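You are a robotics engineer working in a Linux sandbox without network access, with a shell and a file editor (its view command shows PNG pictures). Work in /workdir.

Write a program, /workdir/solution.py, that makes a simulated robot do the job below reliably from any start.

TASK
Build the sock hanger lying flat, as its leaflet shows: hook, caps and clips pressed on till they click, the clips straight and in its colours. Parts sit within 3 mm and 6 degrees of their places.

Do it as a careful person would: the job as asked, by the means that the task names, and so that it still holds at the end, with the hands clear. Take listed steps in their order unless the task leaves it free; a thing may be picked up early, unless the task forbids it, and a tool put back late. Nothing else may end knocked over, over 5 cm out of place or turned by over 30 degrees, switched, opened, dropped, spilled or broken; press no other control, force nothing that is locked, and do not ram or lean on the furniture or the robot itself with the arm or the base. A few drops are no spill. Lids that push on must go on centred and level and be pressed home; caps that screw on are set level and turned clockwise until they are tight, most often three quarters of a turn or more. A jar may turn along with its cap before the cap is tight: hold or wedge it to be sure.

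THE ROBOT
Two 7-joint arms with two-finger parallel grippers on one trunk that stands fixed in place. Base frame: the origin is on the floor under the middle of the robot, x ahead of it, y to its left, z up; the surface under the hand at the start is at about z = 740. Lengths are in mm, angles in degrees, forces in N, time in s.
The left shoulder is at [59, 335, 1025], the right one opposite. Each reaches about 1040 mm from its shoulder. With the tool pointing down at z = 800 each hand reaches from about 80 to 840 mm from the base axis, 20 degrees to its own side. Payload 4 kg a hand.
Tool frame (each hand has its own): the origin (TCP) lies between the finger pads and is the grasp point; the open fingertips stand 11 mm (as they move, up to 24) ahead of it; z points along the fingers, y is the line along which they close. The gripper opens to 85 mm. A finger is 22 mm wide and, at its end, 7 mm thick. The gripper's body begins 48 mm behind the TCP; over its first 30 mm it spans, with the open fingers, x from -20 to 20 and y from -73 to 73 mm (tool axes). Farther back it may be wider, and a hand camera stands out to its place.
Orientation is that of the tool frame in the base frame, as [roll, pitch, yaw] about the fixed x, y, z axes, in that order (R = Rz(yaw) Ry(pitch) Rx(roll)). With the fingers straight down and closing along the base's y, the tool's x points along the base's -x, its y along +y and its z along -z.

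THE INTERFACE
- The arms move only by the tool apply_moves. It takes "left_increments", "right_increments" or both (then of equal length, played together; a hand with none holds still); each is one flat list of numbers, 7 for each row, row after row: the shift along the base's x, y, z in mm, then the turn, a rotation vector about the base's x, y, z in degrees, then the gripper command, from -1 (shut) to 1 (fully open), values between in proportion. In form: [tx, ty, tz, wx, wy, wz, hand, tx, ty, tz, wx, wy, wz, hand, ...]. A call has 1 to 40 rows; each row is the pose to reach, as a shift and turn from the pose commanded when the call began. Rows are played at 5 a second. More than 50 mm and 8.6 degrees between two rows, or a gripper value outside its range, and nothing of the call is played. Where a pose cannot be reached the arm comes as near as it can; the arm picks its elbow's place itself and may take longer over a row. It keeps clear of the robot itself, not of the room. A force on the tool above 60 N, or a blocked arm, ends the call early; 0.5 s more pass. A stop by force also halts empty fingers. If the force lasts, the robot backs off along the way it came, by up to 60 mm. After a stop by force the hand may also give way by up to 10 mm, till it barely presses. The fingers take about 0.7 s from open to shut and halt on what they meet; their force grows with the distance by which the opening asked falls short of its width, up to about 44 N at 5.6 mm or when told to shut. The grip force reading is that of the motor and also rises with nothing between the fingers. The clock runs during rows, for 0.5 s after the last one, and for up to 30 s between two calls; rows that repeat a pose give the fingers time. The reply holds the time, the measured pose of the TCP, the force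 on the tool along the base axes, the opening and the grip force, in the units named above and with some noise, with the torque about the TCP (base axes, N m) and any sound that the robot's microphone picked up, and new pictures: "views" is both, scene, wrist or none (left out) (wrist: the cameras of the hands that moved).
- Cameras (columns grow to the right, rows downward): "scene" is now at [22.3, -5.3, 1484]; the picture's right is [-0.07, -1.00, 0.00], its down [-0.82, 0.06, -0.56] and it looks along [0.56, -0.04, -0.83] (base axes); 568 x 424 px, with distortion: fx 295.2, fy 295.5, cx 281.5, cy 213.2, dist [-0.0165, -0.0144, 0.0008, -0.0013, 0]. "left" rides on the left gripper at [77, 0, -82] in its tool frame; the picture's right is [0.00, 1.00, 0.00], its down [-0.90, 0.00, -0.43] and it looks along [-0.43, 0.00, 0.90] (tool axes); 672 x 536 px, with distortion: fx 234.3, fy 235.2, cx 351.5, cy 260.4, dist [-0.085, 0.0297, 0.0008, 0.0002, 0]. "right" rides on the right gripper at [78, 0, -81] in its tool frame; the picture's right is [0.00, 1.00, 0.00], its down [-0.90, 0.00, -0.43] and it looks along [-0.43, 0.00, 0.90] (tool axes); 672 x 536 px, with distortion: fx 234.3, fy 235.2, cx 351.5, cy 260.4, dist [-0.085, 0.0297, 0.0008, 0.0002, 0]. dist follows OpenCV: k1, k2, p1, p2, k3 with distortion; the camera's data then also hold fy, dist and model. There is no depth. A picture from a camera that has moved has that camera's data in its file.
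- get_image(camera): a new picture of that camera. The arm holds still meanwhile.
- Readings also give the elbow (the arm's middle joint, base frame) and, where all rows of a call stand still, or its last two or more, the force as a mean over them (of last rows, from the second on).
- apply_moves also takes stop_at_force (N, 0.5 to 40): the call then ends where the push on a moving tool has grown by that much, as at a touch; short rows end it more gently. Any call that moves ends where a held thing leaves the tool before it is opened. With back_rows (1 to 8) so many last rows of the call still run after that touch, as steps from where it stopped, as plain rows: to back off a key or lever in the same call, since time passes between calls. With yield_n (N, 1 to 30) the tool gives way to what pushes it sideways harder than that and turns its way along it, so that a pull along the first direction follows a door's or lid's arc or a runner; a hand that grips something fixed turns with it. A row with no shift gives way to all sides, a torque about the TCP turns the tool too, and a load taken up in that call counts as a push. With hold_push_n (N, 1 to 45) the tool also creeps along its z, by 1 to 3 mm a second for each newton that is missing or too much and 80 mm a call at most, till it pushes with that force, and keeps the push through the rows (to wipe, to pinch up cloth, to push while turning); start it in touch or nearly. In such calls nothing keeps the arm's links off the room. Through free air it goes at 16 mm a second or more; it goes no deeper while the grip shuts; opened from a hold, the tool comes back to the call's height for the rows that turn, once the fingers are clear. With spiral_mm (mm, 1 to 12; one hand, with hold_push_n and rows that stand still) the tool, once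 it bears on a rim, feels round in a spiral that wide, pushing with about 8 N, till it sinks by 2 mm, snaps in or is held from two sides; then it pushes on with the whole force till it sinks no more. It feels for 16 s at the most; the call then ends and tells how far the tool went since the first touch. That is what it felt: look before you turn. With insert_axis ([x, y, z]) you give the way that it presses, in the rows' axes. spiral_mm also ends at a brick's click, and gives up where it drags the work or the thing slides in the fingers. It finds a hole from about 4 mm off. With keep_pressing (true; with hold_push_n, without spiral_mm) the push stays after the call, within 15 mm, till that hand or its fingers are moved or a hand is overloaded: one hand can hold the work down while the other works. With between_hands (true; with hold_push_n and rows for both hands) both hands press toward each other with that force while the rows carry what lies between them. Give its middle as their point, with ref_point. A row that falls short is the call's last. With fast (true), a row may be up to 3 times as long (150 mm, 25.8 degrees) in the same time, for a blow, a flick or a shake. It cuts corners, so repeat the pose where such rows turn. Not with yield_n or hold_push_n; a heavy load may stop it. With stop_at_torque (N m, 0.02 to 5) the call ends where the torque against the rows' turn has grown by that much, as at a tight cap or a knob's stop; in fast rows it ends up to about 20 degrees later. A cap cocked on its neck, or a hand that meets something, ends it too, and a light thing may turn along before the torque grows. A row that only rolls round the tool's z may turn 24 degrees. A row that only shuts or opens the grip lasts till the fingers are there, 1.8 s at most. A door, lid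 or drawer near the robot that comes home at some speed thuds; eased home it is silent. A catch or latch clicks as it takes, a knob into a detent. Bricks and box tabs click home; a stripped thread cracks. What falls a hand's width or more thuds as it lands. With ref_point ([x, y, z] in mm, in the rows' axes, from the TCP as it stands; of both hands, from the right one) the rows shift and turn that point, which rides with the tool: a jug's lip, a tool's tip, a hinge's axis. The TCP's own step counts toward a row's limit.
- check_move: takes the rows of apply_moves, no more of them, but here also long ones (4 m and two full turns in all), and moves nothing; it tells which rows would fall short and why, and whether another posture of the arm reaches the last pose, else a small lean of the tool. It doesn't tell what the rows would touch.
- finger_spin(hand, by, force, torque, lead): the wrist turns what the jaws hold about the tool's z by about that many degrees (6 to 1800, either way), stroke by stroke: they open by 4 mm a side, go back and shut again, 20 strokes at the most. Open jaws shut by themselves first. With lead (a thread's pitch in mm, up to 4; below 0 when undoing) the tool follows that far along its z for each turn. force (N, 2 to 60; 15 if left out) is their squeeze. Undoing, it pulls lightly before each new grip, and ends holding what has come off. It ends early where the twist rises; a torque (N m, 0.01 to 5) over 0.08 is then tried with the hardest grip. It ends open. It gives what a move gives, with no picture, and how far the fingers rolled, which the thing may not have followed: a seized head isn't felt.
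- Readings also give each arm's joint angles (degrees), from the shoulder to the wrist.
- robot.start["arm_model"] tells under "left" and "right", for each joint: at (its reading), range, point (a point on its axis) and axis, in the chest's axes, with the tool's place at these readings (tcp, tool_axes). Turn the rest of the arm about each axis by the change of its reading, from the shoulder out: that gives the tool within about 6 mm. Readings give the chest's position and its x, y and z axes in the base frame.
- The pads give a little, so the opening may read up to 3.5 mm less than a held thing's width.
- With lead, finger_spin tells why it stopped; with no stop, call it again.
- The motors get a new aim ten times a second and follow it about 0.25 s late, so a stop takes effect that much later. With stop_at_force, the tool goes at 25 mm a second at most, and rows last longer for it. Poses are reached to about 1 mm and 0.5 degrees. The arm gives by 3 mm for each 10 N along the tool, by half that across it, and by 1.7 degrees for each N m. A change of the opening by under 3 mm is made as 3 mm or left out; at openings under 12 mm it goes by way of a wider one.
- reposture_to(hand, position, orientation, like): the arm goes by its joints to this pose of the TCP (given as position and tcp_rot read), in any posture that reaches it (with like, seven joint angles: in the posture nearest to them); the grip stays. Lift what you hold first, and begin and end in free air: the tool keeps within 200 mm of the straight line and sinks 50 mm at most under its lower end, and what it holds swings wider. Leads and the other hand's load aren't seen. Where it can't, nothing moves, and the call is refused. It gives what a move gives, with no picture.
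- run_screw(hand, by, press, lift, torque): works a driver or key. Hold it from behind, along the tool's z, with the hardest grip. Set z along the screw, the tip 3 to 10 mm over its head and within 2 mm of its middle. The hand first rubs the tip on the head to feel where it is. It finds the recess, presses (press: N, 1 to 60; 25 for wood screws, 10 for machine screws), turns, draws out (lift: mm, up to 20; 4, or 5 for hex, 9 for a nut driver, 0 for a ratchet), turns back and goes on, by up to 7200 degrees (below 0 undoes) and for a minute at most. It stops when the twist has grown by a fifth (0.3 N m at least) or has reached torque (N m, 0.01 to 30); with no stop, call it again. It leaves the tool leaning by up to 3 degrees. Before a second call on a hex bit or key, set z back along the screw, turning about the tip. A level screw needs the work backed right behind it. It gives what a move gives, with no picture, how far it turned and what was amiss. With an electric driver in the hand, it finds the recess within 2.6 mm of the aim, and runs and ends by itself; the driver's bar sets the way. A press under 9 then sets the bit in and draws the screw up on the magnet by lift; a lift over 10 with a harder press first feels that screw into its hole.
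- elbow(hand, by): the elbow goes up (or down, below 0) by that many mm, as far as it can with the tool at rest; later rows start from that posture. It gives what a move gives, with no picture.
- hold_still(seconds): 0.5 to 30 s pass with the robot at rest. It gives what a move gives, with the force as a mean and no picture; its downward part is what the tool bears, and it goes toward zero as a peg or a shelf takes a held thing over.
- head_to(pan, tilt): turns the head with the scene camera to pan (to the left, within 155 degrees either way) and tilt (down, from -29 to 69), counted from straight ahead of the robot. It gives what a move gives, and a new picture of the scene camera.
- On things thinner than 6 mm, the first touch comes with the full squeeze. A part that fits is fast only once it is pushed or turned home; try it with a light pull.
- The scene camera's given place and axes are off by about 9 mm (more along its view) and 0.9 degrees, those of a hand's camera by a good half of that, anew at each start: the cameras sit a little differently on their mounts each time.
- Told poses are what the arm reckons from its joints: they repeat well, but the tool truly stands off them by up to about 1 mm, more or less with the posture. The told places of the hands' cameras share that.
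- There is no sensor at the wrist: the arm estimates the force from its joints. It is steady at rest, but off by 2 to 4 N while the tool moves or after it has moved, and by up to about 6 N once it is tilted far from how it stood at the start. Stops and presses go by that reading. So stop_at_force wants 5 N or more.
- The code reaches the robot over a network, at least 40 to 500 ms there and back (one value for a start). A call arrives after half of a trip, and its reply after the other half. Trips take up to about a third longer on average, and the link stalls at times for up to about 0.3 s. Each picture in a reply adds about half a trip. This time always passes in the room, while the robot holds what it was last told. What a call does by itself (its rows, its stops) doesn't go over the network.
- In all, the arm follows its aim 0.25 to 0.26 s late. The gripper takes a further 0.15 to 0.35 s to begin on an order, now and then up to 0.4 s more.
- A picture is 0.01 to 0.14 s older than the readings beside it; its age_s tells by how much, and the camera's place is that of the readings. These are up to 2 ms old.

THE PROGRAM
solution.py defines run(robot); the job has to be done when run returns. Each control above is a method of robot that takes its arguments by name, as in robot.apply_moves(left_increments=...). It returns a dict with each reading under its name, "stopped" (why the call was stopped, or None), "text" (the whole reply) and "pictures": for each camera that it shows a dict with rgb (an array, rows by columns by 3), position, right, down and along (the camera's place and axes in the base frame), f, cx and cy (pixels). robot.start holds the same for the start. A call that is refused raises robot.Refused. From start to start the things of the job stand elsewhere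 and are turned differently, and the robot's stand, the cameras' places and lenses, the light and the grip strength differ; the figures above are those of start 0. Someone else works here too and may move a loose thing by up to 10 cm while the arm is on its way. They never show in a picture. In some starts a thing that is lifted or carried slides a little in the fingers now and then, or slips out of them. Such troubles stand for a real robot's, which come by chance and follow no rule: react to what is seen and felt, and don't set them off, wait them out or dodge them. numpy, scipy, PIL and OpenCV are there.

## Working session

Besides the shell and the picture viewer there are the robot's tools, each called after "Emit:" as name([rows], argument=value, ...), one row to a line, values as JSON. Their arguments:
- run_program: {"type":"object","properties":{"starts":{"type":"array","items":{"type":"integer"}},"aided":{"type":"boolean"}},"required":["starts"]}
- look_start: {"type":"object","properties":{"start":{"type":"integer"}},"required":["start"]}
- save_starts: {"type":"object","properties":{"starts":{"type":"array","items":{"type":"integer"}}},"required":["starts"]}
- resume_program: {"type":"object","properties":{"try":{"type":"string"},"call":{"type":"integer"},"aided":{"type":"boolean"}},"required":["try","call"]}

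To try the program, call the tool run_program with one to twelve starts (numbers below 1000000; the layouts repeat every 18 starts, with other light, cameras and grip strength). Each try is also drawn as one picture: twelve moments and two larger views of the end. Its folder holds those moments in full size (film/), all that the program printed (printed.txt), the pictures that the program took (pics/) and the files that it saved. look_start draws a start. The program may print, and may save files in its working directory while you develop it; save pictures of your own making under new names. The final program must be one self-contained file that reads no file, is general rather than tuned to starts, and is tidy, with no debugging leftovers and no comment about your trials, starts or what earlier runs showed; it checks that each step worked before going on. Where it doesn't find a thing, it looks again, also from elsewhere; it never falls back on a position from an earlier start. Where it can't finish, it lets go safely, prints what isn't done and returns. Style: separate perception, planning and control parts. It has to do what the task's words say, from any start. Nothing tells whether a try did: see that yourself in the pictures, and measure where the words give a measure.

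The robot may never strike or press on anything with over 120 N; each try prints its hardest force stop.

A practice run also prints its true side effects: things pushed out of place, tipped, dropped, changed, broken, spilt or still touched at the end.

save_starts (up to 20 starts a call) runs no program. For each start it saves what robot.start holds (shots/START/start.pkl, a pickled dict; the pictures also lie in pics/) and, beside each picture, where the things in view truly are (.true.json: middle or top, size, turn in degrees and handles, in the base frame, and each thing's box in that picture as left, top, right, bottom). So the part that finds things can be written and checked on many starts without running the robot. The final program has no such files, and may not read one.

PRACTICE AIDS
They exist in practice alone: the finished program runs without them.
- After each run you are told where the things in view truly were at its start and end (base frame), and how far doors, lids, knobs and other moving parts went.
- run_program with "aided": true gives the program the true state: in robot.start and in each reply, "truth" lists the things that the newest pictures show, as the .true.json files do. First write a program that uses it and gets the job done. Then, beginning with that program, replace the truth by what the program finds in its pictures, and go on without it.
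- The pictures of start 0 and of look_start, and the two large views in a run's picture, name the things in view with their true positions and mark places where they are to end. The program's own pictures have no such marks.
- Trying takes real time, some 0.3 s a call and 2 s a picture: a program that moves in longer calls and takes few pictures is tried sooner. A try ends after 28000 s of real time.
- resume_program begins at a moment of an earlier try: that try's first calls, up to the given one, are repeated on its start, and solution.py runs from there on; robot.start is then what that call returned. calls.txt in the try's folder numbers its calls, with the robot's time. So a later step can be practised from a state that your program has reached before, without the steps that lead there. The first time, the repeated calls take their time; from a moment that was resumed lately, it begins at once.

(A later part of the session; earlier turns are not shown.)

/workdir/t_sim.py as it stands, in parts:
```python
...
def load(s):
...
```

```bash
cd /workdir && cat src/40_kinematics.py src/60_arm.py
```

```text
# ======================================================================================
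# Planning: the arm's reach and the room
# ======================================================================================

CAMERA_IN_TOOL = np.array([77.0, 0.0, -82.0])
WRIST_IN_TOOL = np.array([0.0, 0.0, -310.0])
HAND_BALLS = np.array([  # x, y, z in the tool frame and radius
    [0, 0, 5, 22], [0, 30, -20, 22], [0, -30, -20, 22], [0, 52, -60, 23], [0, -52, -60, 23],
    [0, 0, -90, 42], [77, 0, -92, 34], [0, 0, -150, 48], [0, 0, -230, 48], [0, 0, -310, 55]], float)
ELBOW_RADIUS, TRUNK_RADIUS = 80.0, 80.0
JOINT_MARGIN = np.array([75.0, 6.0, 75.0, 3.0, 8.0, 4.0, 8.0])  # the wide ones keep the shoulder from flipping over
JOINT_SPARE = np.array([4.0] * 6 + [12.0])  # left over in plans, whatever the way by which the arm comes
LEAST_SHOULDER_BEND, LEAST_ELBOW_BEND, LEAST_WRIST_BEND = 10.0, 18.0, 14.0
LEAST_SHOULDER_PLAY, EASY_WRIST_TURN = 35.0, 125.0
JOINT_STIFFNESS = np.array([930.0] * 4 + [415.0] * 3)  # N m per radian
GIVE_ALONG, GIVE_ACROSS, GIVE_AROUND = 0.32, 0.06, 1.2  # of the hand itself: mm per N, and degrees per N m
ROW_SHIFT, ROW_TURN = 45.0, 8.0


def shoulder_play(joints):
    """How far the shoulder is from its dead point, near which the elbow may swing out to either side."""
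    return np.hypot(joints[1], 90 - abs(joints[2]))


class Kinematics:
    """One arm's joints, and how they move when the tool is led along a path."""

    def __init__(self, start, side):
        model, chest = start['arm_model'][side], np.array(start['chest position'])
        self.zero = np.array(model['at'], float)
        self.points = np.array(model['point']) + chest
        self.axes = np.array(model['axis']) / np.linalg.norm(model['axis'], axis=1)[:, None]
        self.cross = np.array([np.cross(np.eye(3), axis) for axis in self.axes])
        self.tool = shift(*(np.array(model['tcp']) + chest))
        self.tool[:3, :3] = Rotation.from_matrix(np.array(model['tool_axes']).T).as_matrix()
        limits = np.array(model['range'])
        self.low, self.high = limits[:, 0] + JOINT_MARGIN, limits[:, 1] - JOINT_MARGIN
        self.low[3], self.low[5] = LEAST_ELBOW_BEND, LEAST_WRIST_BEND
        self.shoulder = self.points[1]

    def forward(self, joints):
        """The tool's pose, a point on each joint's axis, and the Jacobian (m and rad)."""
        angles = np.radians(joints - self.zero)[:, None, None]
        turns = np.eye(3) + np.sin(angles) * self.cross + (1 - np.cos(angles)) * self.cross @ self.cross
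        pose, points, axes = np.eye(4), np.empty((7, 3)), np.empty((7, 3))
        for i, (point, rotation) in enumerate(zip(self.points, turns)):
            points[i], axes[i] = pose[:3, :3] @ point + pose[:3, 3], pose[:3, :3] @ self.axes[i]
            pose[:3, :3] = pose[:3, :3] @ rotation
            pose[:3, 3] = points[i] - pose[:3, :3] @ point
        pose = pose @ self.tool
        return pose, points, np.vstack([np.cross(axes, pose[:3, 3] - points).T / 1000, axes.T])

    def follow(self, joints, goal):
        """The joints after the least motion that brings the tool to a near pose, or None."""
        for _ in range(8):
            pose, _, jacobian = self.forward(joints)
            twist = goal[:3, :3] @ pose[:3, :3].T
            error = np.r_[(goal[:3, 3] - pose[:3, 3]) / 1000, (twist - twist.T)[[2, 0, 1], [1, 2, 0]] / 2]
            if np.abs(error).max() < 1e-3:
                return joints
            step = np.linalg.solve(jacobian @ jacobian.T + 1e-5 * np.eye(6), error)
            joints = joints + np.degrees(jacobian.T @ step)
        return None

    def give(self, joints, lever):
        """The shift and turn that have to be asked of the tool for each newton of push down at a lever."""
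        pose, _, jacobian = self.forward(joints)
        torque, along = np.cross(lever / 1000, -UP), -pose[2, 2] * pose[:3, 2]
        motion = jacobian @ (jacobian.T @ np.r_[-UP, torque] / JOINT_STIFFNESS)
        return (motion[:3] * 1000 + GIVE_ALONG * along - GIVE_ACROSS * (UP + along),
                np.degrees(motion[3:]) + GIVE_AROUND * torque)

    def swivel(self, joints):
        """How far the elbow has swung to the left of its highest place."""
        points = self.forward(joints)[1]
        reach = points[5] - points[1]
        left = np.cross(UP, reach)
        top = np.cross(reach, left)
        elbow = points[3] - points[1]
        return np.degrees(np.arctan2(elbow @ left / np.linalg.norm(left), elbow @ top / np.linalg.norm(top)))

    def with_swivel(self, joints, swivel):
        """The joints that hold the tool still while the elbow swings to this angle, or None."""
        pose = self.forward(joints)[0]
        for _ in range(30):
            now = self.swivel(joints)
            if abs(swivel - now) < 1:
                return joints
            idle = np.linalg.svd(self.forward(joints)[2])[2][-1]
            step = (swivel - now) / (self.swivel(joints + idle) - now)
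            joints = self.follow(joints + idle * np.clip(step, -10, 10), pose)
            if joints is None:
                break
        return None

    def path(self, joints, start, goal, row_shift=ROW_SHIFT):
        """Evenly spaced poses to the goal, turning the way round that the wrist allows."""
        yaws = [heading(pose @ DOWN) for pose in (start, goal)]
        tilts = [rotation_vector(turn(z=-yaw) @ pose @ DOWN) for yaw, pose in zip(yaws, (start, goal))]
        reaches = [apply(pose, WRIST_IN_TOOL) - self.shoulder for pose in (start, goal)]
        swing = wrap(np.degrees(np.arctan2(reaches[1][1], reaches[1][0]) - np.arctan2(reaches[0][1], reaches[0][0])))
        sense = -np.sign(self.axes[6] @ self.tool[:3, 2])
        spin = wrap(yaws[1] - yaws[0])
        if abs(spin) > 20:
            spin = min((spin - 360, spin, spin + 360), key=lambda s: abs(joints[6] + sense * (s - swing)))
        travel = goal[:3, 3] - start[:3, 3]
        count = int(np.ceil(max(1, np.linalg.norm(travel) / row_shift,
                                (abs(spin) + np.linalg.norm(tilts[1] - tilts[0])) / ROW_TURN)))
        return [shift(*(start[:3, 3] + s * travel)) @ turn(z=yaws[0] + s * spin)
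                @ turn(*(tilts[0] + s * (tilts[1] - tilts[0]))) @ DOWN for s in np.arange(1, count + 1) / count]

    def with_elbow_up(self, joints, goal):
        """The joints after going to a goal with the elbow at its highest."""
        for pose in self.path(joints, self.forward(joints)[0], goal):
            joints = self.with_swivel(self.follow(joints, pose), 0)
        return joints

    def rehearse(self, joints, goals, room, spare=False):
        """The joints after passing through the goals, or None if a limit or the room is in the way."""
        pose = self.forward(joints)[0]
        low = np.minimum(self.low + spare * JOINT_SPARE, joints - 2)
        high = np.maximum(self.high - spare * JOINT_SPARE, joints + 2)
        least = min(4.0 * spare, self.clearance(joints, room) - 2)
        least_play = min(LEAST_SHOULDER_PLAY + 4.0 * spare, shoulder_play(joints) - 5)
        for goal in goals:
            for pose in self.path(joints, pose, goal):
                joints = self.follow(joints, pose)
                if joints is None or np.any(joints < low) or np.any(joints > high):
                    return None
                if shoulder_play(joints) < least_play or self.clearance(joints, room) < least:
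                    return None
        return joints

    def clearance(self, joints, room):
        pose, points, _ = self.forward(joints)
        balls = np.vstack([np.c_[apply(pose, HAND_BALLS[:, :3]), HAND_BALLS[:, 3]],
                           np.c_[[(points[3] + points[5]) / 2, points[3]], [ELBOW_RADIUS] * 2],
                           np.c_[apply(pose, room.load), np.zeros(len(room.load))]])
        return room.clearance(balls[:, :3], balls[:, 3])


@dataclass
class Room:
    """What an arm has to keep clear of: the walls at the table's sides, the trunk, the other hand and the leaflet."""
    middle: float = 0.0
    half_width: float = 500.0
    leaflet: np.ndarray = None  # the middle of its lower edge; x points to its back, y along the edge
    leaflet_width: float = TABLE_WIDTH
    other_hand: np.ndarray = None
    load: np.ndarray = field(default_factory=lambda: np.zeros((0, 3)))  # points of a held part, in the tool frame

    def clearance(self, centres, radii):
        gaps = self.half_width - np.abs(centres[:, 1] - self.middle)
        gaps = np.minimum(gaps, np.hypot(*centres[:, :2].T) - TRUNK_RADIUS)
        if self.other_hand is not None:
            apart = centres - self.other_hand
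            gaps = np.minimum(gaps, np.linalg.norm(np.c_[apart[:, :2], np.minimum(apart[:, 2], 0)], axis=1) - 110)
        if self.leaflet is not None:
            x, y, z = apply(inverse(self.leaflet), centres).T
            lean = np.radians(LEAFLET_LEAN)
            outside = np.array([z * np.sin(lean) - x * np.cos(lean), np.abs(y) - self.leaflet_width / 2,
                                z - LEAFLET_HEIGHT * np.cos(lean)])
            gaps = np.minimum(gaps, np.linalg.norm(np.maximum(outside, 0), axis=0))
        return float((gaps - radii).min() - 6)


class Reach:
    """Finds the ways by which one arm gets to poses."""
    SWING_HEIGHT = 880.0  # the elbow is swung only with the hand this high
    LONGEST, EASY = 718.0, (460.0, 650.0)  # distances from the shoulder to the wrist

    def __init__(self, kinematics, side):
        self.kinematics, self.outward = kinematics, 1 if side == 'left' else -1
        self.room, self.known = Room(), {}
        self.neutral = shift(500, 260 * self.outward, self.SWING_HEIGHT) @ tool_axes(0, 0)
        joints = kinematics.with_elbow_up(kinematics.zero, self.neutral)
        self.postures = [kinematics.with_swivel(joints, swivel) for swivel in (0, 15, -15)]

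    @property
    def parking(self):
        """Where the hand waits while the other works."""
        aside = min(400, self.outward * self.room.middle + self.room.half_width - 140)
        return shift(250, self.outward * aside, 1000) @ tool_axes(0, 0)

    def set_room(self, **changes):
        self.room, self.known = replace(self.room, **changes), {}

    def stretch(self, wrists):
        return np.linalg.norm(wrists - self.kinematics.shoulder, axis=-1)

    def strain(self, wrists):
        """How far wrist places lie outside the easy range."""
        stretch = self.stretch(wrists)
        return np.maximum(0, np.maximum(self.EASY[0] - stretch, stretch - self.EASY[1]))

    def allows(self, pose, rise=50.0):
        """Whether the hand can come down to a pose from above."""
        if self.stretch(apply(pose, WRIST_IN_TOOL)) > self.LONGEST:
            return False
        key = (*np.round(pose[:3, 3] / 3), *np.round(pose[:3, :3] * 40).ravel(), rise)
            way = [shift(z=rise) @ pose, pose]
            ends = (self.kinematics.rehearse(joints, way, self.room, spare=True) for joints in self.postures)
            self.known[key] = any(end is not None for end in ends)

    def route(self, joints, goals, then, load):
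        """Legs to the goals, from which the arm can then go on, or None.

        A leg is a list of poses, and the joints to which the elbow is swung before it or None.
        """
        kinematics, room = self.kinematics, replace(self.room, load=load)

        def onward(joints, legs, swivels):
            for swivel in swivels:
                start = joints if swivel is None else kinematics.with_swivel(joints, swivel)
                if start is None or kinematics.clearance(start, room) < min(0, kinematics.clearance(joints, room)):
                    continue
                end = kinematics.rehearse(start, legs[0] + (then if len(legs) == 1 else []), room)
                if end is None or swivel is None and len(legs) == 1 and abs(kinematics.swivel(end)) > 30:
                    continue
                swings = (0, 15, -15, 30, -30) if end[1] > LEAST_SHOULDER_BEND else ()
                rest = onward(end, legs[1:], (None, *swings)) if len(legs) > 1 else []
                if rest is not None:
                    return [(None if swivel is None else start, legs[0])] + rest
            return None

        pose = kinematics.forward(np.r_[joints[:6], np.clip(joints[6], -EASY_WRIST_TURN, EASY_WRIST_TURN)])[0]
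        high = at_height(pose, max(pose[2, 3], self.SWING_HEIGHT))
        for legs in ([goals], [[high], goals], [[self.neutral], goals], [[high], [self.neutral], goals]):
            route = onward(joints, legs, [None])
            if route:
                return route
        return None

    def viewpoints(self, point, gap, yaw, pitch, roll=0.0, ray=-27.0):
        """Poses from which the camera sees a point from that far, along a ray that many degrees off the fingers."""
        outward = np.r_[(point - self.kinematics.shoulder)[:2], 0]
        for lean in (0, 10, -10, 20, -20, 30):
            axes = turn(*np.cross(outward, UP) * lean / np.linalg.norm(outward)) @ tool_axes(yaw, pitch, roll)
            sight = CAMERA_IN_TOOL + gap * np.array([np.sin(np.radians(ray)), 0, np.cos(np.radians(ray))])
            yield shift(*(point - apply(axes, sight))) @ axes


# ======================================================================================
# Control: one arm
# ======================================================================================

PRESS_FORCES, TOUCH_FORCE, LET_UP_FORCE = (32, 45), 8, 2


class Arm:
    """Moves one arm, and keeps track of what it reads and holds."""

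    def __init__(self, robot, side):
        self.robot, self.side, self.camera = robot, side, Camera()
        self.kinematics = Kinematics(robot.start, side)
        self.reach = Reach(self.kinematics, side)
        self.clicked, self.grasp = False, None
        self.read(robot.start)
        self.aim, self.opening = self.pose, FULL_OPENING

    def read(self, reply):
        self.pose = shift(*reply[self.side + '_position'])
        self.pose[:3, :3] = Rotation.from_euler('xyz', reply[self.side + '_tcp_rot'], degrees=True).as_matrix()
        self.joints = np.array(reply[self.side + '_joint angles'], float)
        self.width = reply[self.side + '_width']
        self.clicked |= any(sound in str(reply.get('heard')) for sound in ('snap', 'click'))

    @property
    def held(self):
        """The part in the fingers, where it is now."""
        return self.grasp and replace(self.grasp.part, pose=self.pose @ self.grasp.grip)

    def look(self):
        return View(self.robot.get_image(camera=self.side)['pictures'][self.side], self.camera, self.pose, self.width)

    def play(self, poses, **options):
        """Plays poses as rows. Returns why the arm stopped early, or None."""
        grip = float(np.clip(2 * self.opening / FULL_OPENING - 1, -1, 1))
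        stopped = None
        while poses and not stopped:
            rows = []
            for pose in poses[:40]:
                twist = rotation_vector(pose @ inverse(self.aim))
                if rows and np.linalg.norm(twist) > 165:
                    break
                rows.append([*(pose[:3, 3] - self.aim[:3, 3]), *twist, grip])
            reply = self.robot.apply_moves(**{self.side + '_increments': np.ravel(rows).tolist()}, **options)
            self.read(reply)
            self.aim, poses = poses[len(rows) - 1], poses[len(rows):]
            stopped = reply['stopped'] or ('out of reach' if 'out of reach' in reply['text'] else None)
        # The next rows count from here, which makes up for the arm's steady lag but not for its scatter.
        self.aim = self.pose if stopped or 'hold_push_n' in options else halfway(self.aim, self.pose)
        return stopped

    def rows(self, goals, row_shift=ROW_SHIFT):
        """Poses through the goals; the arm dwells at each, so that it cuts no corner."""
        poses, joints = [self.aim], self.joints
        for goal in goals:
            leg = self.kinematics.path(joints, poses[-1], goal, row_shift)
            poses += leg + [goal] * (1 if goal is goals[-1] else 2)
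            for pose in leg if goal is not goals[-1] else ():
                followed = self.kinematics.follow(joints, pose)
                joints = joints if followed is None else followed
        return poses[1:]

    def check(self, stopped):
        if self.grasp and not self.grasp.holds(self.width):
            raise Trouble(f'the {self.grasp.part.name} has slipped out of the fingers')
        if stopped:
            raise Trouble(f'the {self.side} arm was stopped: {stopped}')

    def move(self, *goals, row_shift=ROW_SHIFT):
        """Goes straight through the goals in free air."""
        self.check(self.play(self.rows(goals, row_shift)))

    def reposture(self, pose, joints):
        angles = Rotation.from_matrix(pose[:3, :3]).as_euler('xyz', degrees=True)
        self.read(self.robot.reposture_to(hand=self.side, position=pose[:3, 3].tolist(), orientation=angles.tolist(),
                                          like=joints.tolist()))
        self.aim = self.pose

    def try_going(self, *goals, then=()):
        """Goes to the goals by a way that leaves the arm able to go on. Returns whether there is one."""
        load = apply(self.grasp.grip, HULLS[self.grasp.part.kind][::4]) if self.grasp else np.zeros((0, 3))
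        route = self.reach.route(self.joints, list(goals), list(then), load)
        for posture, leg in route or ():
            if posture is not None:
                self.reposture(self.pose, posture)
            self.move(*leg)
        return route is not None

    def go(self, *goals, then=()):
        if not self.try_going(*goals, then=then):
            raise Trouble(f'the {self.side} arm finds no way')

    def go_upright(self, pose):
        """Goes to a high pose by way of the neutral one, and ends with the elbow at its highest."""
        if not self.try_going(self.reach.neutral):  # where no way has room to spare, the shortest has to do
            self.play(self.rows([self.reach.neutral], 15))
        self.reposture(pose, self.kinematics.with_elbow_up(self.reach.postures[0], pose))

    def raised(self, pose, level):
        """A pose, lifted till the hand and its load are clear of all that lies on the board."""
        points = hand_points(0, FULL_OPENING)
        if self.grasp:
            points = np.vstack([points, apply(self.grasp.grip, HULLS[self.grasp.part.kind])])
        return shift(z=max(0.0, level + CARRY_HEIGHT - apply(pose, points)[:, 2].min())) @ pose

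    def set_opening(self, opening):
        self.opening = opening
        self.play([self.aim])

    def settle(self, goal):
        """Goes to a near pose, and once more from a little higher if it wasn't reached closely."""
        self.move(goal, row_shift=12)
        if distance(self.pose, goal) > 0.6:
            self.move(shift(z=4) @ goal, goal)

    def lower(self, goal, row_shift):
        """Goes toward a goal till something is touched. Returns how far above the goal the hand stays."""
        stopped = self.play(self.rows([goal], row_shift), stop_at_force=TOUCH_FORCE)
        self.check(None if stopped and 'force' in stopped else stopped)
        return self.pose[2, 3] - goal[2, 3]

    def press(self, point):
        """Pushes straight down at a point that the hand is touching, harder till it clicks, and lets up.

        The arm bends aside under the load, so it is led against that bend: else it would drag the work along.
        Where it bends far, it counts as blocked at the end of a push and lets up by itself.
        """
        travel, twist = self.kinematics.give(self.joints, point - place_of(self.pose))
        axis, load = travel / np.linalg.norm(travel), TOUCH_FORCE / 2
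        for force in (*PRESS_FORCES, LET_UP_FORCE):
            if force == load or self.clicked and force > load:
                continue
            rows = np.arange(max(8, (force - load) // 4)) + 1
            turns = np.outer(np.minimum(2 * rows / len(rows), 1), twist * (force - load) / -axis[2])
            poses = [turned_about(self.aim, place_of(self.aim), vector) for vector in turns]
            stopped = self.play(poses, hold_push_n=force, insert_axis=axis.tolist())
            if stopped and 'blocked' not in stopped:
                return
            load = LET_UP_FORCE if stopped else force


class Arms:
    """The two arms: one works while the other is parked."""

    def __init__(self, robot):
        self.both = {side: Arm(robot, side) for side in SIDES}
        self.working = self.both['right']

    def __iter__(self):
        """The working arm, then the other."""
        return iter(sorted(self.both.values(), key=lambda arm: arm is not self.working))

    def set_room(self, **changes):
        for arm in self:
            arm.reach.set_room(**changes)

    def park(self):
        arm = self.working
        if distance(arm.pose, arm.reach.parking) > 5:
            arm.go_upright(arm.reach.parking)

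    def use(self, side):
        if side != self.working.side:
            self.park()
            self.working = self.both[side]
        return self.working
```

```bash
cd /workdir && cat rs.py; cat tx/s185.py; cat build.sh; cat ed.py; ls runs | tail -14; python3 - <<'E'
import glob,json,numpy as np
for d in sorted(glob.glob('runs/085*'))+['runs/086_start203']:
    for f in sorted(glob.glob(d+'/pics/*_right.json'),key=lambda f:int(f.split('/')[-1].split('_')[0]))[:60]:
        p=json.load(open(f))
        if p['position'][0]>780 and p['position'][1]<-380 and p['position'][2]<900: print(f,p['position'],p['right'])
E
```

```text
"""rs.py RUN CALL [extra] : solution.py that takes up the state of the last picture up to CALL"""
import sys,pickle,glob,base64,subprocess
d=sorted(glob.glob(f'runs/*{sys.argv[1]}*'))[-1]; call=int(sys.argv[2]); L=pickle.load(open(d+'/looks.pkl','rb'))
looks=[l for l in L['looks'] if l['n']<=call+1]
state=dict(start={k:L['start'][k] for k in ('arm_model','chest position')},scene=looks[-1]['scene'],side=looks[-1]['side'],
  cams={s:[(l['mount'],l['cast']) for l in looks if l['side']==s][-1] for s in ('left','right')})
subprocess.run(['./build.sh','MOST_TROUBLES = 8; MOST_STEPS = 60'])
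open('solution.py','a').write(f"STATE = pickle.loads(__import__('base64').b64decode({base64.b64encode(pickle.dumps(state))!r}))\n"+open('wrap/resume.py').read()+(open(sys.argv[3]).read() if len(sys.argv)>3 else ''))
S = STATE['scene']; S['slots'] = [(c, i < 4) for i, (c, _) in enumerate(S['slots'])]
S['frame'] = S['board'] @ shift(30); S['bar'] = S['frame'] @ shift(-96); STATE['side'] = 'right'
S['loose'] = [q for q in S['loose'] if q[0] in ('cap',)]
_ex = Scout.explore
def explore(self):
    _ex(self); self.review(); self.look_around(np.array([590, -430, 749.]), 230, 170); self.scene.fresh = []
Scout.explore = explore
MOST_STEPS = 9
#!/bin/bash
# build.sh [final] [extra python lines]
cd /workdir
cat src/*.py > solution.py
if [ "$1" != final ]; then
  cat wrap/dev_wrap.py >> solution.py
  [ -n "$1" ] && printf '%s\n' "$1" >> solution.py
fi
python3 -c "import ast;ast.parse(open('solution.py').read())" && wc -l solution.py
def sub(path, old, new, count=1):
    path='/workdir/'+path; s=open(path).read(); assert old in s, (path, old[:60]); open(path,'w').write(s.replace(old,new,count))
def between(path, first, last, new):
    path='/workdir/'+path; s=open(path).read(); a=s.index(first); b=s.index(last,a) if last else len(s); open(path,'w').write(s[:a]+new+s[b:])
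HEAD,KIT,VIEW,LAY,FIND,S,KIN,P,A,SC,H,J=['src/'+n+'.py' for n in '00_head 10_parts 20_view 24_layout 26_find 30_scene 40_kinematics 44_plan 60_arm 62_scout 64_handler 70_job'.split()]
W='wrap/dev_wrap.py'
081_start185
082_start185
083_start182
084_start182
085_start185
085_start5
085_start59
085_start77
086_start203
086_start218
086_start219
086_start220
086_start224
086_start225
runs/085_start185/pics/310_right.json [786.5, -388.9, 895.9] [-0.0018, -1.0, 0.0045]
runs/085_start5/pics/285_right.json [785.4, -391.2, 895.1] [0.0032, -1.0, 0.0017]
runs/085_start59/pics/201_right.json [820.0, -530.7, 893.6] [-0.9653, -0.0172, -0.2605]
runs/085_start59/pics/217_right.json [835.4, -445.6, 883.6] [-0.0088, -0.9333, 0.3591]
runs/085_start59/pics/280_right.json [783.7, -389.9, 895.2] [-0.0004, -1.0, -0.0017]
runs/085_start77/pics/201_right.json [829.4, -397.8, 851.5] [0.9652, 0.0294, 0.2597]
runs/085_start77/pics/276_right.json [786.4, -390.2, 895.2] [-0.0035, -1.0, -0.0014]
runs/086_start203/pics/205_right.json [819.2, -433.2, 881.6] [0.9448, -0.0394, 0.3253]
```

```bash
cd /workdir && cat wrap/dev_wrap.py wrap/resume.py dev.py; grep -n -i "link" runs/085_start59/log.txt | head -40
```

```text
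# ---------------------------------------------------------------- development logging
import pickle, time, traceback, functools
np.set_printoptions(suppress=True, precision=2, linewidth=250)
LOG = open('log.txt', 'w')
DEV = dict(depth=0, calls=0, looks=[], t=0.0, cpu=time.process_time())
def P(*a): print('  ' * DEV['depth'] + ' '.join(str(x) for x in a), file=LOG, flush=True)
def ps(pose): return f'[{pose[0,3]:.1f} {pose[1,3]:.1f} {pose[2,3]:.1f} h{heading(pose):.1f} t{np.degrees(np.arccos(np.clip(pose[2,2],-1,1))):.1f}]'
def ts(pose):
    y = heading(pose @ DOWN); r = rotation_vector(turn(z=-y) @ pose @ DOWN)
    return f'[{pose[0,3]:.1f} {pose[1,3]:.1f} {pose[2,3]:.1f} y{y:.1f} p{-r[1]:.1f} r{r[0]:.1f}]'
def show(x):
    if isinstance(x, Part): return f'{x.name} r{x.rest} {ps(x.pose)} s{x.score:.2f}' + (f' on<{x.slot.name}>' if x.slot else '')
    if isinstance(x, Slot): return f'<{x.name}>'
    if isinstance(x, Grasp): return f'G({show(x.part)} tool{ts(x.tool)} w{x.width:.1f} o{x.opening:.1f})'
    if isinstance(x, Plan): return f'Plan({x.side} {show(x.grasp)} -> {show(x.slot) if x.slot else ps(x.target)})'
    if isinstance(x, Nudge): return f'Nudge({x.side} {show(x.part)} tool{ts(x.tool)} {show(x.stroke)})'
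    if isinstance(x, Removal): return f'Removal({x.side} {show(x.grasp)} by {ps(x.motion)})'
    if isinstance(x, View): return f'view{getattr(x, "number", "")}'
    if isinstance(x, np.ndarray): return (ts(x) if x[2, 2] < -0.2 else ps(x)) if x.shape == (4, 4) else str(x)
    if isinstance(x, (list, tuple)): return '(' + ', '.join(show(y) for y in x[:12]) + ')'
    if isinstance(x, float): return f'{x:.2f}'
    return str(x)[:80]
def traced(owner, name, result=True, args=True):
    f = getattr(owner, name) if owner else globals()[name]
    @functools.wraps(f)
    def g(*a, **k):
        P(f'> {name}', *(show(x) for x in a[1 if owner else 0:] if args)); DEV['depth'] += 1; t0 = time.process_time()
        try: r = f(*a, **k)
        finally: DEV['depth'] -= 1
        if result and r is not None: P(f'< {name}', show(r), f'({time.process_time() - t0:.1f}s)')
        return r
    setattr(owner, name, g) if owner else globals().__setitem__(name, g)
class Spy:
    def __init__(self, robot): self.r, self.start, self.Refused = robot, robot.start, robot.Refused
    def __getattr__(self, name):
        def call(**k):
            try: o = getattr(self.r, name)(**k)
            except self.Refused as x: P('REFUSED', name, x); raise
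            DEV['calls'] += 1; DEV['t'] = o.get('t', DEV['t']); DEV['reply'] = o
            side = k.get('hand') or k.get('camera') or ('left' if 'left_increments' in k else 'right')
            if name != 'get_image':
                pose = shift(*o[side + '_position']); pose[:3, :3] = Rotation.from_euler('xyz', o[side + '_tcp_rot'], degrees=True).as_matrix()
                n = len(k.get(side + '_increments', ())) // 7
                P(f'#{DEV["calls"]} {DEV["t"]:.0f}s {side[0]} {name if not n else n}', ts(pose), 'F', np.array(o.get(side + '_mean force', o[side + '_contact_force'])).round(0), f'w{o[side + "_width"]}',
                  'J', np.round(o[side + '_joint angles'][:3]).astype(int), 'E', round(o[side + '_elbow'][1]), {a: b for a, b in k.items() if a in ('stop_at_force', 'hold_push_n')} or '', 'STOP ' + str(o['stopped'])[-50:] if o.get('stopped') else '', 'HEARD ' + str(o['heard']) if o.get('heard') else '')
            return o
        return call
_look = Arm.look
def look(self):
    v = _look(self); v.number = DEV['calls'] + 1; b = DEV.get('builder'); sc = b and b.scene
    parts = lambda l: [(p.kind, p.colour, p.pose.copy(), p.rest) for p in l]
    DEV['looks'].append(dict(n=v.number, side=self.side, tool=v.tool, width=v.width, mount=self.camera.mount, cast=self.camera.cast, calibrated=self.camera.calibrated,
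        held=self.grasp and parts([self.held])[0], truth=DEV['reply'].get('truth'),
        scene=sc and dict(board=sc.board, rim=sc.rim, leaflet=sc.leaflet, frame=sc.frame.pose, bar=sc.bar and sc.bar.pose, loose=parts(sc.loose), slots=[(s.colour, s.filled) for s in sc.slots])))
    P(f'#{DEV["calls"]} picture {v.number:03d}_{self.side}')
    return v
Arm.look = look
_observe = Scene.observe
def observe(self, view, focus, radius, held=None):
    t0 = time.process_time(); before = {id(p): (p, p.pose) for p in self.loose}; _observe(self, view, focus, radius, held)
    P(f'observe {show(view)} {np.array(focus)} {radius:.0f} ({time.process_time() - t0:.1f}s)')
    for p in self.loose:
        if id(p) not in before: P('   new', show(p))
        elif p in self.fresh: P('   fresh', show(p), 'moved', (p.pose - before[id(p)][1])[:3, 3])
    for p, _ in before.values():
        if p not in self.loose: P('   gone', show(p))
Scene.observe = observe
_track = Scene.track
def track(self, view, rail, held=None):
    b = rail.pose; f = _track(self, view, rail, held); P('track', rail.kind, f'{f:.2f}', ps(rail.pose), 'moved', ps(inverse(b) @ rail.pose)); return f
Scene.track = track
_there = is_still_there
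def is_still_there(view, part):
    r = _there(view, part); P('THERE', r, show(part), show(view)); DEV['looks'][-1]['there'] = (part.kind, part.colour, part.pose.copy(), part.rest); return r
_held = find_held
def find_held(view, part):
    r = _held(view, part); d = inverse(part.pose) @ r.pose; P('held', show(r), 'moved', d[:3, 3], rotation_vector(d)); return r
for _o, _names in ((Scout, 'find_workplace survey read_leaflet look_at review search'), (Builder, 'recover'),
                   (Handler, 'pick ease_off_work nudge move_work lay_down thread thread_link press_home press_with_fingertips mount straighten set_down')):
    for _n in _names.split(): traced(_o, _n)
traced(Planner, 'next_plan', args=False); traced(Scene, 'fill'); traced(Scene, 'loosen'); traced(Arm, 'press'); traced(None, 'calibrate', args=False)
_seat = Scene.seat_error
def seat_error(self, view, slot):
    r = _seat(self, view, slot); P('seat', slot.name, None if r is None else ps(r)); return r
Scene.seat_error = seat_error
_inspect = Scout.inspect
def inspect(self):
    r = _inspect(self); P('INSPECTED', '; '.join(f"{s.name[4:]} " + ('None' if e is None else f'{e[0,3]:.1f} {e[1,3]:.1f} h{heading(e):.1f}') for s, e in r.items())); return r
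Scout.inspect = inspect
_init = Scout.__init__
def __init__(self, arms): DEV['builder'] = self; _init(self, arms)
Scout.__init__ = __init__
_Tinit = Trouble.__init__
def _t(self, *a): P('!! TROUBLE', *a); _Tinit(self, *a)
Trouble.__init__ = _t
_run = run
def run(robot):
    try: _run(Spy(robot))
    except Exception: P(traceback.format_exc()); print(traceback.format_exc()[-900:])
    finally:
        P('END', DEV['calls'], 'calls', DEV['t'], 's; cpu', round(time.process_time() - DEV['cpu']))
        pickle.dump(dict(looks=DEV['looks'], start={k: v for k, v in robot.start.items() if k != 'pictures'}), open('looks.pkl', 'wb'))
_kin = Kinematics.__init__
Kinematics.__init__ = lambda self, start, side: _kin(self, STATE['start'], side)
def explore(self):
    S = STATE['scene']; sc = self.scene = Scene(S['board'], S['rim'], S['frame']); sc.leaflet = S['leaflet']
    sc.loose = [sc.frame if q[0] == 'frame' else Part(*q) for q in S['loose']]
    cs = [c for c, _ in S['slots']]; sc.steps = building_steps(cs[-12:-6], cs[-6:])
    for s, (c, fl) in zip(sc.slots, S['slots']): s.filled = fl
    if S['bar'] is not None: sc.bar = Part('bar', 'teal', S['bar'])
    self.arms.set_room(middle=sc.board[1, 3], half_width=TABLE_WIDTH / 2 - 10, leaflet=sc.leaflet, leaflet_width=LEAFLET_WIDTH + 20)
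    for arm, other in itertools.permutations(self.arms):
        arm.reach.set_room(other_hand=place_of(other.reach.parking) + [30, 0, 0])
        arm.camera.mount, arm.camera.cast = STATE['cams'][arm.side]; arm.camera.calibrated = True
    self.arms.working = self.arms.both[STATE['side']]
Scout.explore = explore
import pickle,glob,time,sys
for _f in sorted(glob.glob('/workdir/'+__import__('os').environ.get('SRC','src')+'/*.py')): exec(compile(open(_f).read(),_f,'exec'))
np.set_printoptions(suppress=True,precision=2,linewidth=200)
def data(s): return pickle.load(open(f'/workdir/data/{s}.pkl','rb'))
def save(n,im): cv2.imwrite('/workdir/v/'+n,np.ascontiguousarray(im[...,::-1]))
def grid(ims,n):
    h=max(i.shape[0] for i in ims); w=max(i.shape[1] for i in ims)
    ims=[np.pad(i,((0,h-i.shape[0]),(0,w-i.shape[1]),(0,0))) for i in ims]; ims+=[ims[0]*0]*(-len(ims)%n)
    return np.vstack([np.hstack(ims[i:i+n]) for i in range(0,len(ims),n)])
def label(im,t,y=14): return cv2.putText(np.ascontiguousarray(im),str(t),(2,y),0,.45,(0,255,0),1)
def nominal(D):
    F=np.array([t for t in D['things'] if 'frame' in t['name']][0]['centre'])
    fx,y0=515+50*round((F[0]-515)/50),-15+50*round((F[1]+15)/50)
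    if abs(F[0]-548)<2: fx=615
    return fx-65,y0
def true_pose(t):
    k=t['name'].split()[-1]; c=(np.min(HULLS[k],0)+np.max(HULLS[k],0))/2
    return shift(*t['centre'])@turn(z=t['yaw']+90)@shift(*-c)
def cast_of(D,side):
    bx,y0=nominal(D); X,Y=np.meshgrid(np.arange(-150,150,5)+bx,np.arange(-420,420,5)+y0); B=np.stack([X,Y,X*0+749],-1)
    p=[p for p in D['pics'] if p['side']==side and p['tag']=='cal'][1]; v=View(p,Camera(),p['tool'],p['width']); uv=v.pixels(B)
    l=sample(v.logs,uv)[sample(v.clear,uv)>0]; return np.median(l-l[:,1:2],0)-WOOD_TINT
def overlay(v,shape,pose,im=None,z=1,col=(0,255,0),colour=None):
    if im is None: im=cv2.resize(v.rgb,None,fx=z,fy=z,interpolation=cv2.INTER_CUBIC)
    px,n,_=v.outline(shape,inverse(v.pose)@pose)
    for q in (px+.5)*z-.5:
        x,y=np.round(q).astype(int)
        if 0<=x<im.shape[1] and 0<=y<im.shape[0]: im[y,x]=col
    return im
CAL=pickle.load(open('/workdir/data/cal.pkl','rb'))
def views_of(s,D=None):
    D=D or data(s); cams={side:Camera(CAL[s,side][0],CAL[s,side][1],True) for side in SIDES}; out=[]
    for p in D['pics']:
        v=View(p,cams[p['side']],p['tool'],p['width']); v.tag=p['tag'] if isinstance(p['tag'],str) else 'part'; v.side=p['side']; v.truth=p['truth']
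        v.target=None if isinstance(p['tag'],str) else p['tag'][1]; out.append(v)
    return D,out
def crop(v,X,r,z,im=None):
    c=v.pixels(np.array(X,float)); im=cv2.resize(v.rgb,None,fx=z,fy=z,interpolation=cv2.INTER_CUBIC) if im is None else im
    return cv2.getRectSubPix(im,(2*r*z,2*r*z),tuple((c+.5)*z))
LAY=pickle.load(open('/workdir/data/lay.pkl','rb'))
def hidden_of(s,v): return grown(v.mask(SHAPES['frame'],CAL[s,v.side][2])|v.mask(LEAFLET_STAND,LAY[s][2]),6)
import json
from PIL import Image
def run_dir(r): return sorted(glob.glob(f'/workdir/runs/*{r}*'))[-1]
_L={}
def looks(r):
    d=run_dir(r)
    if d not in _L: _L[d]=pickle.load(open(d+'/looks.pkl','rb'))
    return _L[d]['looks']
def relook(r,n):
    """view, scene, held as they were when picture n was taken"""
    d=run_dir(r); L=[l for l in looks(r) if l['n']==n][0]
    fs=sorted((f for f in glob.glob(d+'/pics/*.png') if not f.split('/')[-1].startswith('000')),key=lambda f:int(f.split('/')[-1].split('_')[0]))
    f=fs[len(fs)-len(looks(r))+[l['n'] for l in looks(r)].index(n)][:-4]; p=json.load(open(f+'.json')); p['rgb']=np.array(Image.open(f+'.png').convert('RGB'))
    v=View(p,Camera(L['mount'],L['cast'],L['calibrated']),L['tool'],L['width']); v.truth=L['truth']; v.number=n; S=L['scene']; sc=None
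    if S:
        sc=Scene(S['board'],S['rim'],S['frame']); sc.leaflet=S['leaflet']
        sc.loose=[sc.frame if q[0]=='frame' else Part(*q) for q in S['loose']]
        if S['slots']:
            cs=[c for c,_ in S['slots']]; sc.steps=building_steps(cs[-12:-6],cs[-6:])
            for s,(c,fl) in zip(sc.slots,S['slots']): s.filled=fl
        if S['bar'] is not None: sc.bar=Part('bar','teal',S['bar'])
    return v,sc,L['held'] and Part(*L['held'])
def draw_scene(v,sc,held=None,z=2):
    im=cv2.resize(v.rgb,None,fx=z,fy=z,interpolation=cv2.INTER_CUBIC)
    for p in sc.built(): overlay(v,SHAPES[p.kind],p.pose,im,z,(0,255,0))
    for p in sc.loose: overlay(v,SHAPES[p.kind],p.pose,im,z,(255,0,255))
    if held: overlay(v,SHAPES[held.kind],held.pose,im,z,(255,255,255))
    return im
TOOL_IN_CAM={}
def final_view(run,calrun,n):
    """a picture of a run without log, with the calibration of another run on the same start"""
    f=glob.glob(f'{run_dir(run)}/pics/{n:03d}_*.png')[0][:-4]; side=f.split('_')[-1]
    L=[l for l in looks(calrun) if l['side']==side][-1]; v0=relook(calrun,L['n'])[0]
    p=json.load(open(f+'.json')); p['rgb']=np.array(Image.open(f+'.png').convert('RGB'))
    v=View(p,v0.camera,np.eye(4),85); v.tool=v.told@inverse(v0.told)@v0.tool; v.number=n; return v
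70:   new grey link r0 [728.4 356.7 748.8 h173.4 t0.0] s0.87
85:   new grey link r0 [843.0 -497.7 739.8 h97.4 t0.0] s0.47
281:< next_plan Plan(left G(grey link r0 [728.4 356.7 748.8 h173.4 t0.0] s0.87 tool[726.1 357.0 777.0 y-6.6 p12.0 r-0.0] w12.0 o28.0) -> <the left link>) (0.1s)
284:> look_at grey link r0 [728.4 356.7 748.8 h173.4 t0.0] s0.87 -6.63
288:     fresh grey link r0 [728.2 355.6 748.8 h173.5 t0.0] s0.68 moved [-0.16 -1.12  0.  ]
290:< next_plan Plan(left G(grey link r0 [728.2 355.6 748.8 h173.5 t0.0] s0.68 tool[725.9 355.9 777.0 y-6.5 p12.0 r-0.0] w12.0 o28.0) -> <the left link>) (0.0s)
291:> pick G(grey link r0 [728.2 355.6 748.8 h173.5 t0.0] s0.68 tool[725.9 355.9 777.0 y-6.5 p12.0 r-0.0] w12.0 o28.0)
294:  THERE True grey link r0 [728.2 355.6 748.8 h173.5 t0.0] s0.68 view147
298:> mount <the left link>
301:  held grey link r0 [602.2 117.6 782.4 h-0.2 t0.7] s0.88 moved [ 0.19 -0.2   1.62] [-0.07  0.52  0.17]
304:  > thread_link <the left link> 3
316:  < thread_link True (0.0s)
322:  seat the left link [-0.7 -0.1 0.0 h-0.1 t0.0]
323:  > fill <the left link> grey link r0 [642.4 82.7 758.8 h-0.2 t0.0] s0.68 on<the left link>
325:< next_plan Plan(right G(grey link r0 [843.0 -497.7 739.8 h97.4 t0.0] s0.47 tool[839.2 -503.7 771.8 y-85.5 p31.7 r10.5] w12.0 o38.0) -> [743.6 -461.9 748.8 h30.0 t0.0]) (0.5s)
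328:> look_at grey link r0 [843.0 -497.7 739.8 h97.4 t0.0] s0.47 -85.47
332:     fresh grey link r0 [852.4 -489.9 739.8 h91.0 t0.0] s0.66 moved [9.43 7.78 0.  ]
334:< next_plan Plan(right G(grey link r0 [852.4 -489.9 739.8 h91.0 t0.0] s0.66 tool[845.6 -486.0 771.2 y-91.7 p19.5 r15.3] w12.0 o22.0) -> [755.6 -485.9 748.8 h-0.0 t0.0]) (0.6s)
335:> pick G(grey link r0 [852.4 -489.9 739.8 h91.0 t0.0] s0.66 tool[845.6 -486.0 771.2 y-91.7 p19.5 r15.3] w12.0 o22.0)
338:  THERE True grey link r0 [852.4 -489.9 739.8 h91.0 t0.0] s0.66 view169
347:  held grey link r0 [759.2 -485.5 793.0 h-2.0 t4.0] s0.36 moved [3.55 0.02 3.36] [ 0.6   4.02 -1.9 ]
354:< next_plan Plan(right G(grey link r0 [755.5 -485.9 748.8 h-0.2 t0.0] s0.66 tool[753.2 -485.9 777.0 y-0.2 p12.0 r-0.0] w12.0 o28.0) -> <the right link>) (0.0s)
355:> look_at grey link r0 [755.5 -485.9 748.8 h-0.2 t0.0] s0.66 -0.18
359:     fresh grey link r1 [759.2 -488.9 759.0 h179.6 t111.0] s0.78 moved [ 3.67 -2.97 10.26]
361:< next_plan Plan(right G(grey link r1 [759.2 -488.9 759.0 h179.6 t111.0] s0.78 tool[759.3 -474.2 780.0 y-0.4 p-0.0 r-21.0] w16.4 o42.4) -> [541.8 89.0 755.2 h60.0 t42.5]) (0.3s)
362:> pick G(grey link r1 [759.2 -488.9 759.0 h179.6 t111.0] s0.78 tool[759.3 -474.2 780.0 y-0.4 p-0.0 r-21.0] w16.4 o42.4)
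365:  THERE True grey link r1 [759.2 -488.9 759.0 h179.6 t111.0] s0.78 view184
376:  held grey link r1 [541.2 89.2 813.3 h60.9 t42.2] s0.73 moved [-0.42 -0.   -0.26] [-0.22 -0.32  0.87]
383:< next_plan Plan(right G(grey link r0 [540.2 90.7 748.8 h59.9 t0.0] s0.78 tool[539.0 88.7 777.0 y59.9 p12.0 r-0.0] w12.0 o28.0) -> <the right link>) (0.0s)
384:> look_at grey link r0 [540.2 90.7 748.8 h59.9 t0.0] s0.78 59.95
390:     fresh grey link r0 [539.4 90.0 748.8 h-121.1 t0.0] s0.80 moved [-0.77 -0.64 -0.  ]
392:< next_plan Plan(right G(grey link r0 [539.4 90.0 748.8 h-121.1 t0.0] s0.80 tool[538.2 88.1 777.0 y58.9 p12.0 r-0.0] w12.0 o28.0) -> <the right link>) (0.0s)
393:> pick G(grey link r0 [539.4 90.0 748.8 h-121.1 t0.0] s0.80 tool[538.2 88.1 777.0 y58.9 p12.0 r-0.0] w12.0 o28.0)
396:  THERE True grey link r0 [539.4 90.0 748.8 h-121.1 t0.0] s0.80 view203
400:> mount <the right link>
403:  held grey link r0 [602.6 -253.5 782.3 h0.1 t1.0] s0.86 moved [0.84 0.04 1.54] [0.12 0.91 0.04]
406:  > thread_link <the right link> 3
418:  < thread_link True (0.0s)
424:  seat the right link [-0.7 0.2 0.0 h-0.1 t0.0]
425:  > fill <the right link> grey link r0 [641.4 -217.1 758.8 h0.1 t0.0] s0.80 on<the right link>
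```

```bash
cd /workdir && cat src/30_scene.py
```

```text
# ======================================================================================
# Perception: what is known of the scene
# ======================================================================================

class Scene:
    """Where the board, the leaflet, the loose parts and the growing hanger are."""

    def __init__(self, board, rim, frame):
        self.board, self.rim, self.leaflet = board, rim, None
        self.frame, self.bar = Part('frame', 'white', frame), None
        self.loose, self.steps = [self.frame], []
        self.fresh = []  # the loose parts that the last picture showed closely
        self.passed_on = None  # the part that was laid down last
        self.mirages = []  # what seemed a part from afar but not from close by, since anything was last moved or sought

    @property
    def level(self):
        return self.board[2, 3]

    @property
    def slots(self):
        return [slot for step in self.steps for slot in step]

    def missing(self, kind):
        return [slot for slot in self.slots if slot.kind == kind and not slot.filled]

    def lacks(self, kind, colour=None):
        return not self.steps or any(colour in (None, slot.colour) for slot in self.missing(kind))

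    def next_slots(self):
        """The empty slots of the first step that isn't finished."""
        return next((empty for step in self.steps if (empty := [slot for slot in step if not slot.filled])), [])

    @property
    def linked(self):
        return len(self.missing('link')) < len(END_PINS)

    def slot_of(self, kind):
        return next(slot for slot in self.slots if slot.kind == kind)

    def rail(self, kind):
        return {'frame': self.frame, 'bar': self.bar}.get(kind)

    @property
    def rails(self):
        """The frame and the bar, once they have been put in their places."""
        return [self.rail(slot.kind) for slot in self.slots if slot.kind in FACES and slot.filled]

    def place(self, slot):
        return (self.board if slot.base == 'board' else self.rail(slot.base).pose) @ slot.seat

    def offset(self, rail):
        """How the frame or the bar lies in the axes of its place."""
        return inverse(self.place(self.slot_of(rail.kind))) @ rail.pose

    def askew(self, slot):
        """By how much a mounted part has swung about its pin. A link shows it by where the bar is."""
        if slot.kind != 'link' or not slot.filled:
            return slot.askew
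        x, y, _ = apply(inverse(self.frame.pose) @ self.bar.pose, [0, slot.seat[1, 3], 0])
        return np.degrees(np.arctan2(slot.seat[1, 3] - y, -x))

    def swung(self, slot):
        """The pose in which a slot's part really lies."""
        pin = [RAIL_SPACING / 2 if slot.kind == 'link' else 0, 0, 0]
        return self.place(slot) @ turned_about(np.eye(4), pin, self.askew(slot) * UP)

    def built(self):
        return [self.rail(slot.kind) or Part(slot.kind, slot.colour, self.swung(slot), slot=slot)
                for slot in self.slots if slot.filled]

    def planned(self, site=None):
        """The parts of the finished hanger: where it is being built, or with its frame at another site."""
        poses, parts = {'board': self.board}, []
        if site is None and self.slot_of('frame').filled:
            site = self.frame.pose
        for slot in self.slots:
            poses[slot.kind] = site if slot.kind == 'frame' and site is not None else poses[slot.base] @ slot.seat
            parts.append(Part(slot.kind, slot.colour, poses[slot.kind]))
        return parts

    def relief(self, parts):
        return Relief(self.board, self.rim, parts)

    def others(self, part):
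        return self.built() + [other for other in self.loose if other is not part]

    def obstacles(self, part, more=()):
        """The relief among which a part is handled; what sits on the frame goes along with that."""
        riders = [] if part is self.frame else self.built()
        return self.relief([*riders, *more, *(other for other in self.loose if other is not part)])

    def fill(self, slot, part):
        slot.filled = True
        if slot.kind == 'bar':
            self.bar = part
        if part in self.loose:
            self.loose.remove(part)

    def loosen(self, rail):
        """Counts the frame or the bar among the loose parts again."""
        self.slot_of(rail.kind).filled, self.bar = False, None if rail is self.bar else self.bar
        self.loose.append(rail)

    def take(self, part):
        self.loose.remove(part)
        self.fresh, self.mirages = [], []
        part.taken_from += (part.rest,)
        part.misses, part.tried, part.slot, part.presses = 0, (), None, 0

    def observe(self, view, focus, radius, held=None):
        """Brings the loose parts around a point up to date."""
        def wanted(points):
            return np.linalg.norm((points - focus)[..., :2], axis=-1) < radius

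        known = self.built() + ([held] if held else [])
        relief, found = self.relief(self.built()), []
        hidden = grown(view.mask(LEAFLET_STAND, self.leaflet), 6)
        for kind, colour in [('clip', colour) for colour in CLIP_COLOURS] + [('bar', 'teal')]:
            if self.lacks(kind, colour):
                alike = [part for part in known if part.colour == colour]
                found += find_by_colour(view, relief, colour, wanted, hidden | view.silhouette(alike))
        found = [part for part in found if part.kind != 'hook' or self.may_be_hook(view, part)]
        outside = [part for part in self.loose if not wanted(part.middle)]
        hidden |= view.silhouette([*known, *found, *outside, self.frame])
        for kind, find in (('link', find_links), ('cap', find_caps)):
            if self.lacks(kind):
                found += find(view, relief, wanted, hidden)
                hidden |= view.silhouette(found)
        for slot in self.next_slots():
            if slot.kind not in FACES and not held and wanted(place_of(self.place(slot))):
                found = self.with_threaded(view, slot, found)
        self.merge(view, focus, [part for part in found if view.share(part) > 0.8])

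    def may_be_hook(self, view, part):
        """Whether a part is the loose hook rather than an end of the bar whose rest is out of view."""
        bar = view.silhouette([other for other in self.loose if other.kind == 'bar'])
        return self.lacks('hook') and bar[view.mask(SHAPES['hook'], part.pose)].mean() < 0.6

    def with_threaded(self, view, slot, found):
        """The parts found, amended if one sits loosely on a slot's pin: it would seem to lie on top of that."""
        place, radius = self.place(slot), 24 if slot.kind == 'link' else 14
        near = [part for part in found if part.kind == slot.kind and distance(part.pose, place) < radius]
        likely = is_capped(view, place) if slot.kind == 'cap' else any(
            part.colour == slot.colour and (part.rest == 0 or part.kind == 'link') for part in near)
        error = self.seat_error(view, slot) if likely else None
        if error is None or np.hypot(*error[:2, 3]) > 3:
            return found
        return [part for part in found if part not in near] + [Part(slot.kind, slot.colour, place @ error, slot=slot)]

    def merge(self, view, focus, found):
        def is_close(part):
            return np.linalg.norm((part.middle - focus)[:2]) < 50

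        def matches(part, others):
            return [other for other in others
                    if other.name == part.name and np.linalg.norm(other.middle - part.middle) < 30]

        self.fresh = []
        for old in [part for part in self.loose if part is not self.frame]:
            if near := matches(old, found):
                new = min(near, key=lambda new: np.linalg.norm(new.middle - old.middle))
                found.remove(new)
                laid_on_side = old.kind == 'cap' and old.taken_from and old.rest == new.rest == 1
                if laid_on_side and abs(wrap(new.yaw - old.yaw)) > 90:  # its two ends look alike from the side
                    new.pose = turned_about(new.pose, new.middle, 180 * UP)
                self.fresh += [old] * bool(is_close(old))
                old.pose, old.rest, old.score, old.slot = new.pose, new.rest, new.score, new.slot
            elif is_close(old) and view.share(old) > 0.8:
                self.loose.remove(old)
                self.mirages.append(old)
        self.loose += [new for new in found if is_close(new) or not matches(new, self.mirages)]

    def track(self, view, rail, held=None):
        """Follows the frame or the bar as it shifts a little. Returns how well it was seen."""
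        load = view.silhouette([held] if held else [], 3)
        hidden = load | view.silhouette([part for part in self.others(rail) if part is not rail], 3)
        targets = [(view, FACES[rail.kind], FACE_COLOURS[rail.kind], hidden)]
        linked = [slot.seat[1, 3] for slot in self.slots if slot.kind == 'link' and slot.filled]
        for slot in self.slots:
            if slot.kind == 'cap' and slot.base == rail.kind and slot.seat[1, 3] in linked:
                shape, colour = (SHAPES['cap'], 'black') if slot.filled else (BARE_PIN, rail.colour)
                targets.append((view, [apply(slot.seat, solid) for solid in shape], colour, load))
        below = apply(inverse(rail.pose), place_of(view.pose))[1]
        pose, found = fit(targets, rail.pose, rail.pose @ shift(0, below), [3, 3, 1, 0, 0, 1.5], [8, 5, 3, 2, 2])
        if found > 0.5:
            rail.pose = at_height(pose, self.level)
            self.draw_along(self.bar if rail is self.frame else self.frame)
        return found

    def draw_along(self, rail):
        """Keeps the frame or the bar as far from the other as the links do."""
        if not self.lacks('link'):
            stretch = distance(self.frame.pose, self.bar.pose) - RAIL_SPACING
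            rail.pose = rail.pose @ shift((stretch - np.clip(stretch, -2, 2)) * (1 if rail is self.bar else -1))

    def work_lies_still(self, view, held=None):
        """Whether the frame and the bar lie about where they did, as far as a view shows them."""
        return all([self.track(view, rail, held) > 0.7 for rail in self.rails if view.share(rail) > 0.3])

    def seat_error(self, view, slot):
        """How a mounted part lies in the axes of its place, or None if it isn't seen there."""
        place, swivels = self.place(slot), slot.kind in ('hook', 'clip')
        spread, best, error = [1.5, 1.5, 0, 0, 0, 0 if slot.kind == 'cap' else 6], 0.4, None
        for angle in sorted(range(-63, 64, 9), key=abs) if swivels else (0,):
            start = self.swung(slot) @ turn(z=angle)
            pose, found = fit([(view, SHAPES[slot.kind], slot.colour, None)], start, start, spread, [8, 5, 3, 2, 2])
            if found > best and (angle == 0 or distance(pose, place) < 3):
                best, error = found + 0.05, inverse(place) @ pose
            if best > 0.7:
                break
        if swivels and error is not None:
            slot.askew = heading(error)
        return error

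    def lies_on_pins(self, view, slot, error):
        """Whether a link lies in its place, with the bar's pin standing up through its eye."""
        if error is None or np.hypot(*error[:2, 3]) > 3.5 or abs(heading(error)) > 4:
            return False
        pin = apply(self.place(slot) @ error, [[[-RAIL_SPACING / 2, 0, z] for z in range(7, 13)]])
        return sample(view.matte('teal'), view.pixels(pin)).mean() > 0.5

    def locate(self, view, rail, yaws):
        """Finds the frame or the bar anew in a view from high up. Returns whether it was found."""
        last = rail.pose
        if self.track(view, rail) > 0.7:
            return True
        for pose in (find_rail([view], self.board, rail.kind, rail.colour, yaws), last):
            if pose is not None:
                rail.pose = pose
                if view.share(rail) > 0.5 and self.track(view, rail) > 0.6:
                    return True
        return False

    def locate_work(self, view):
        """Finds the frame and the bar, and sees which links still lie on them. Returns whether they were found."""
        if not self.locate(view, self.frame, range(0, 360, 4)):
            return False
        found = not self.bar or self.locate(view, self.bar, heading(self.frame.pose) + np.arange(-30, 31, 2))
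        capped = [slot.seat[1, 3] for slot in self.slots if slot.kind == 'cap' and slot.filled]
        for part in self.built():
            if part.kind == 'link' and part.slot.seat[1, 3] not in capped and view.share(part) > 0.9:
                part.slot.filled = self.seat_error(view, part.slot) is not None
        if not found and not self.linked:
            self.loosen(self.bar)
        return found or not self.linked
```

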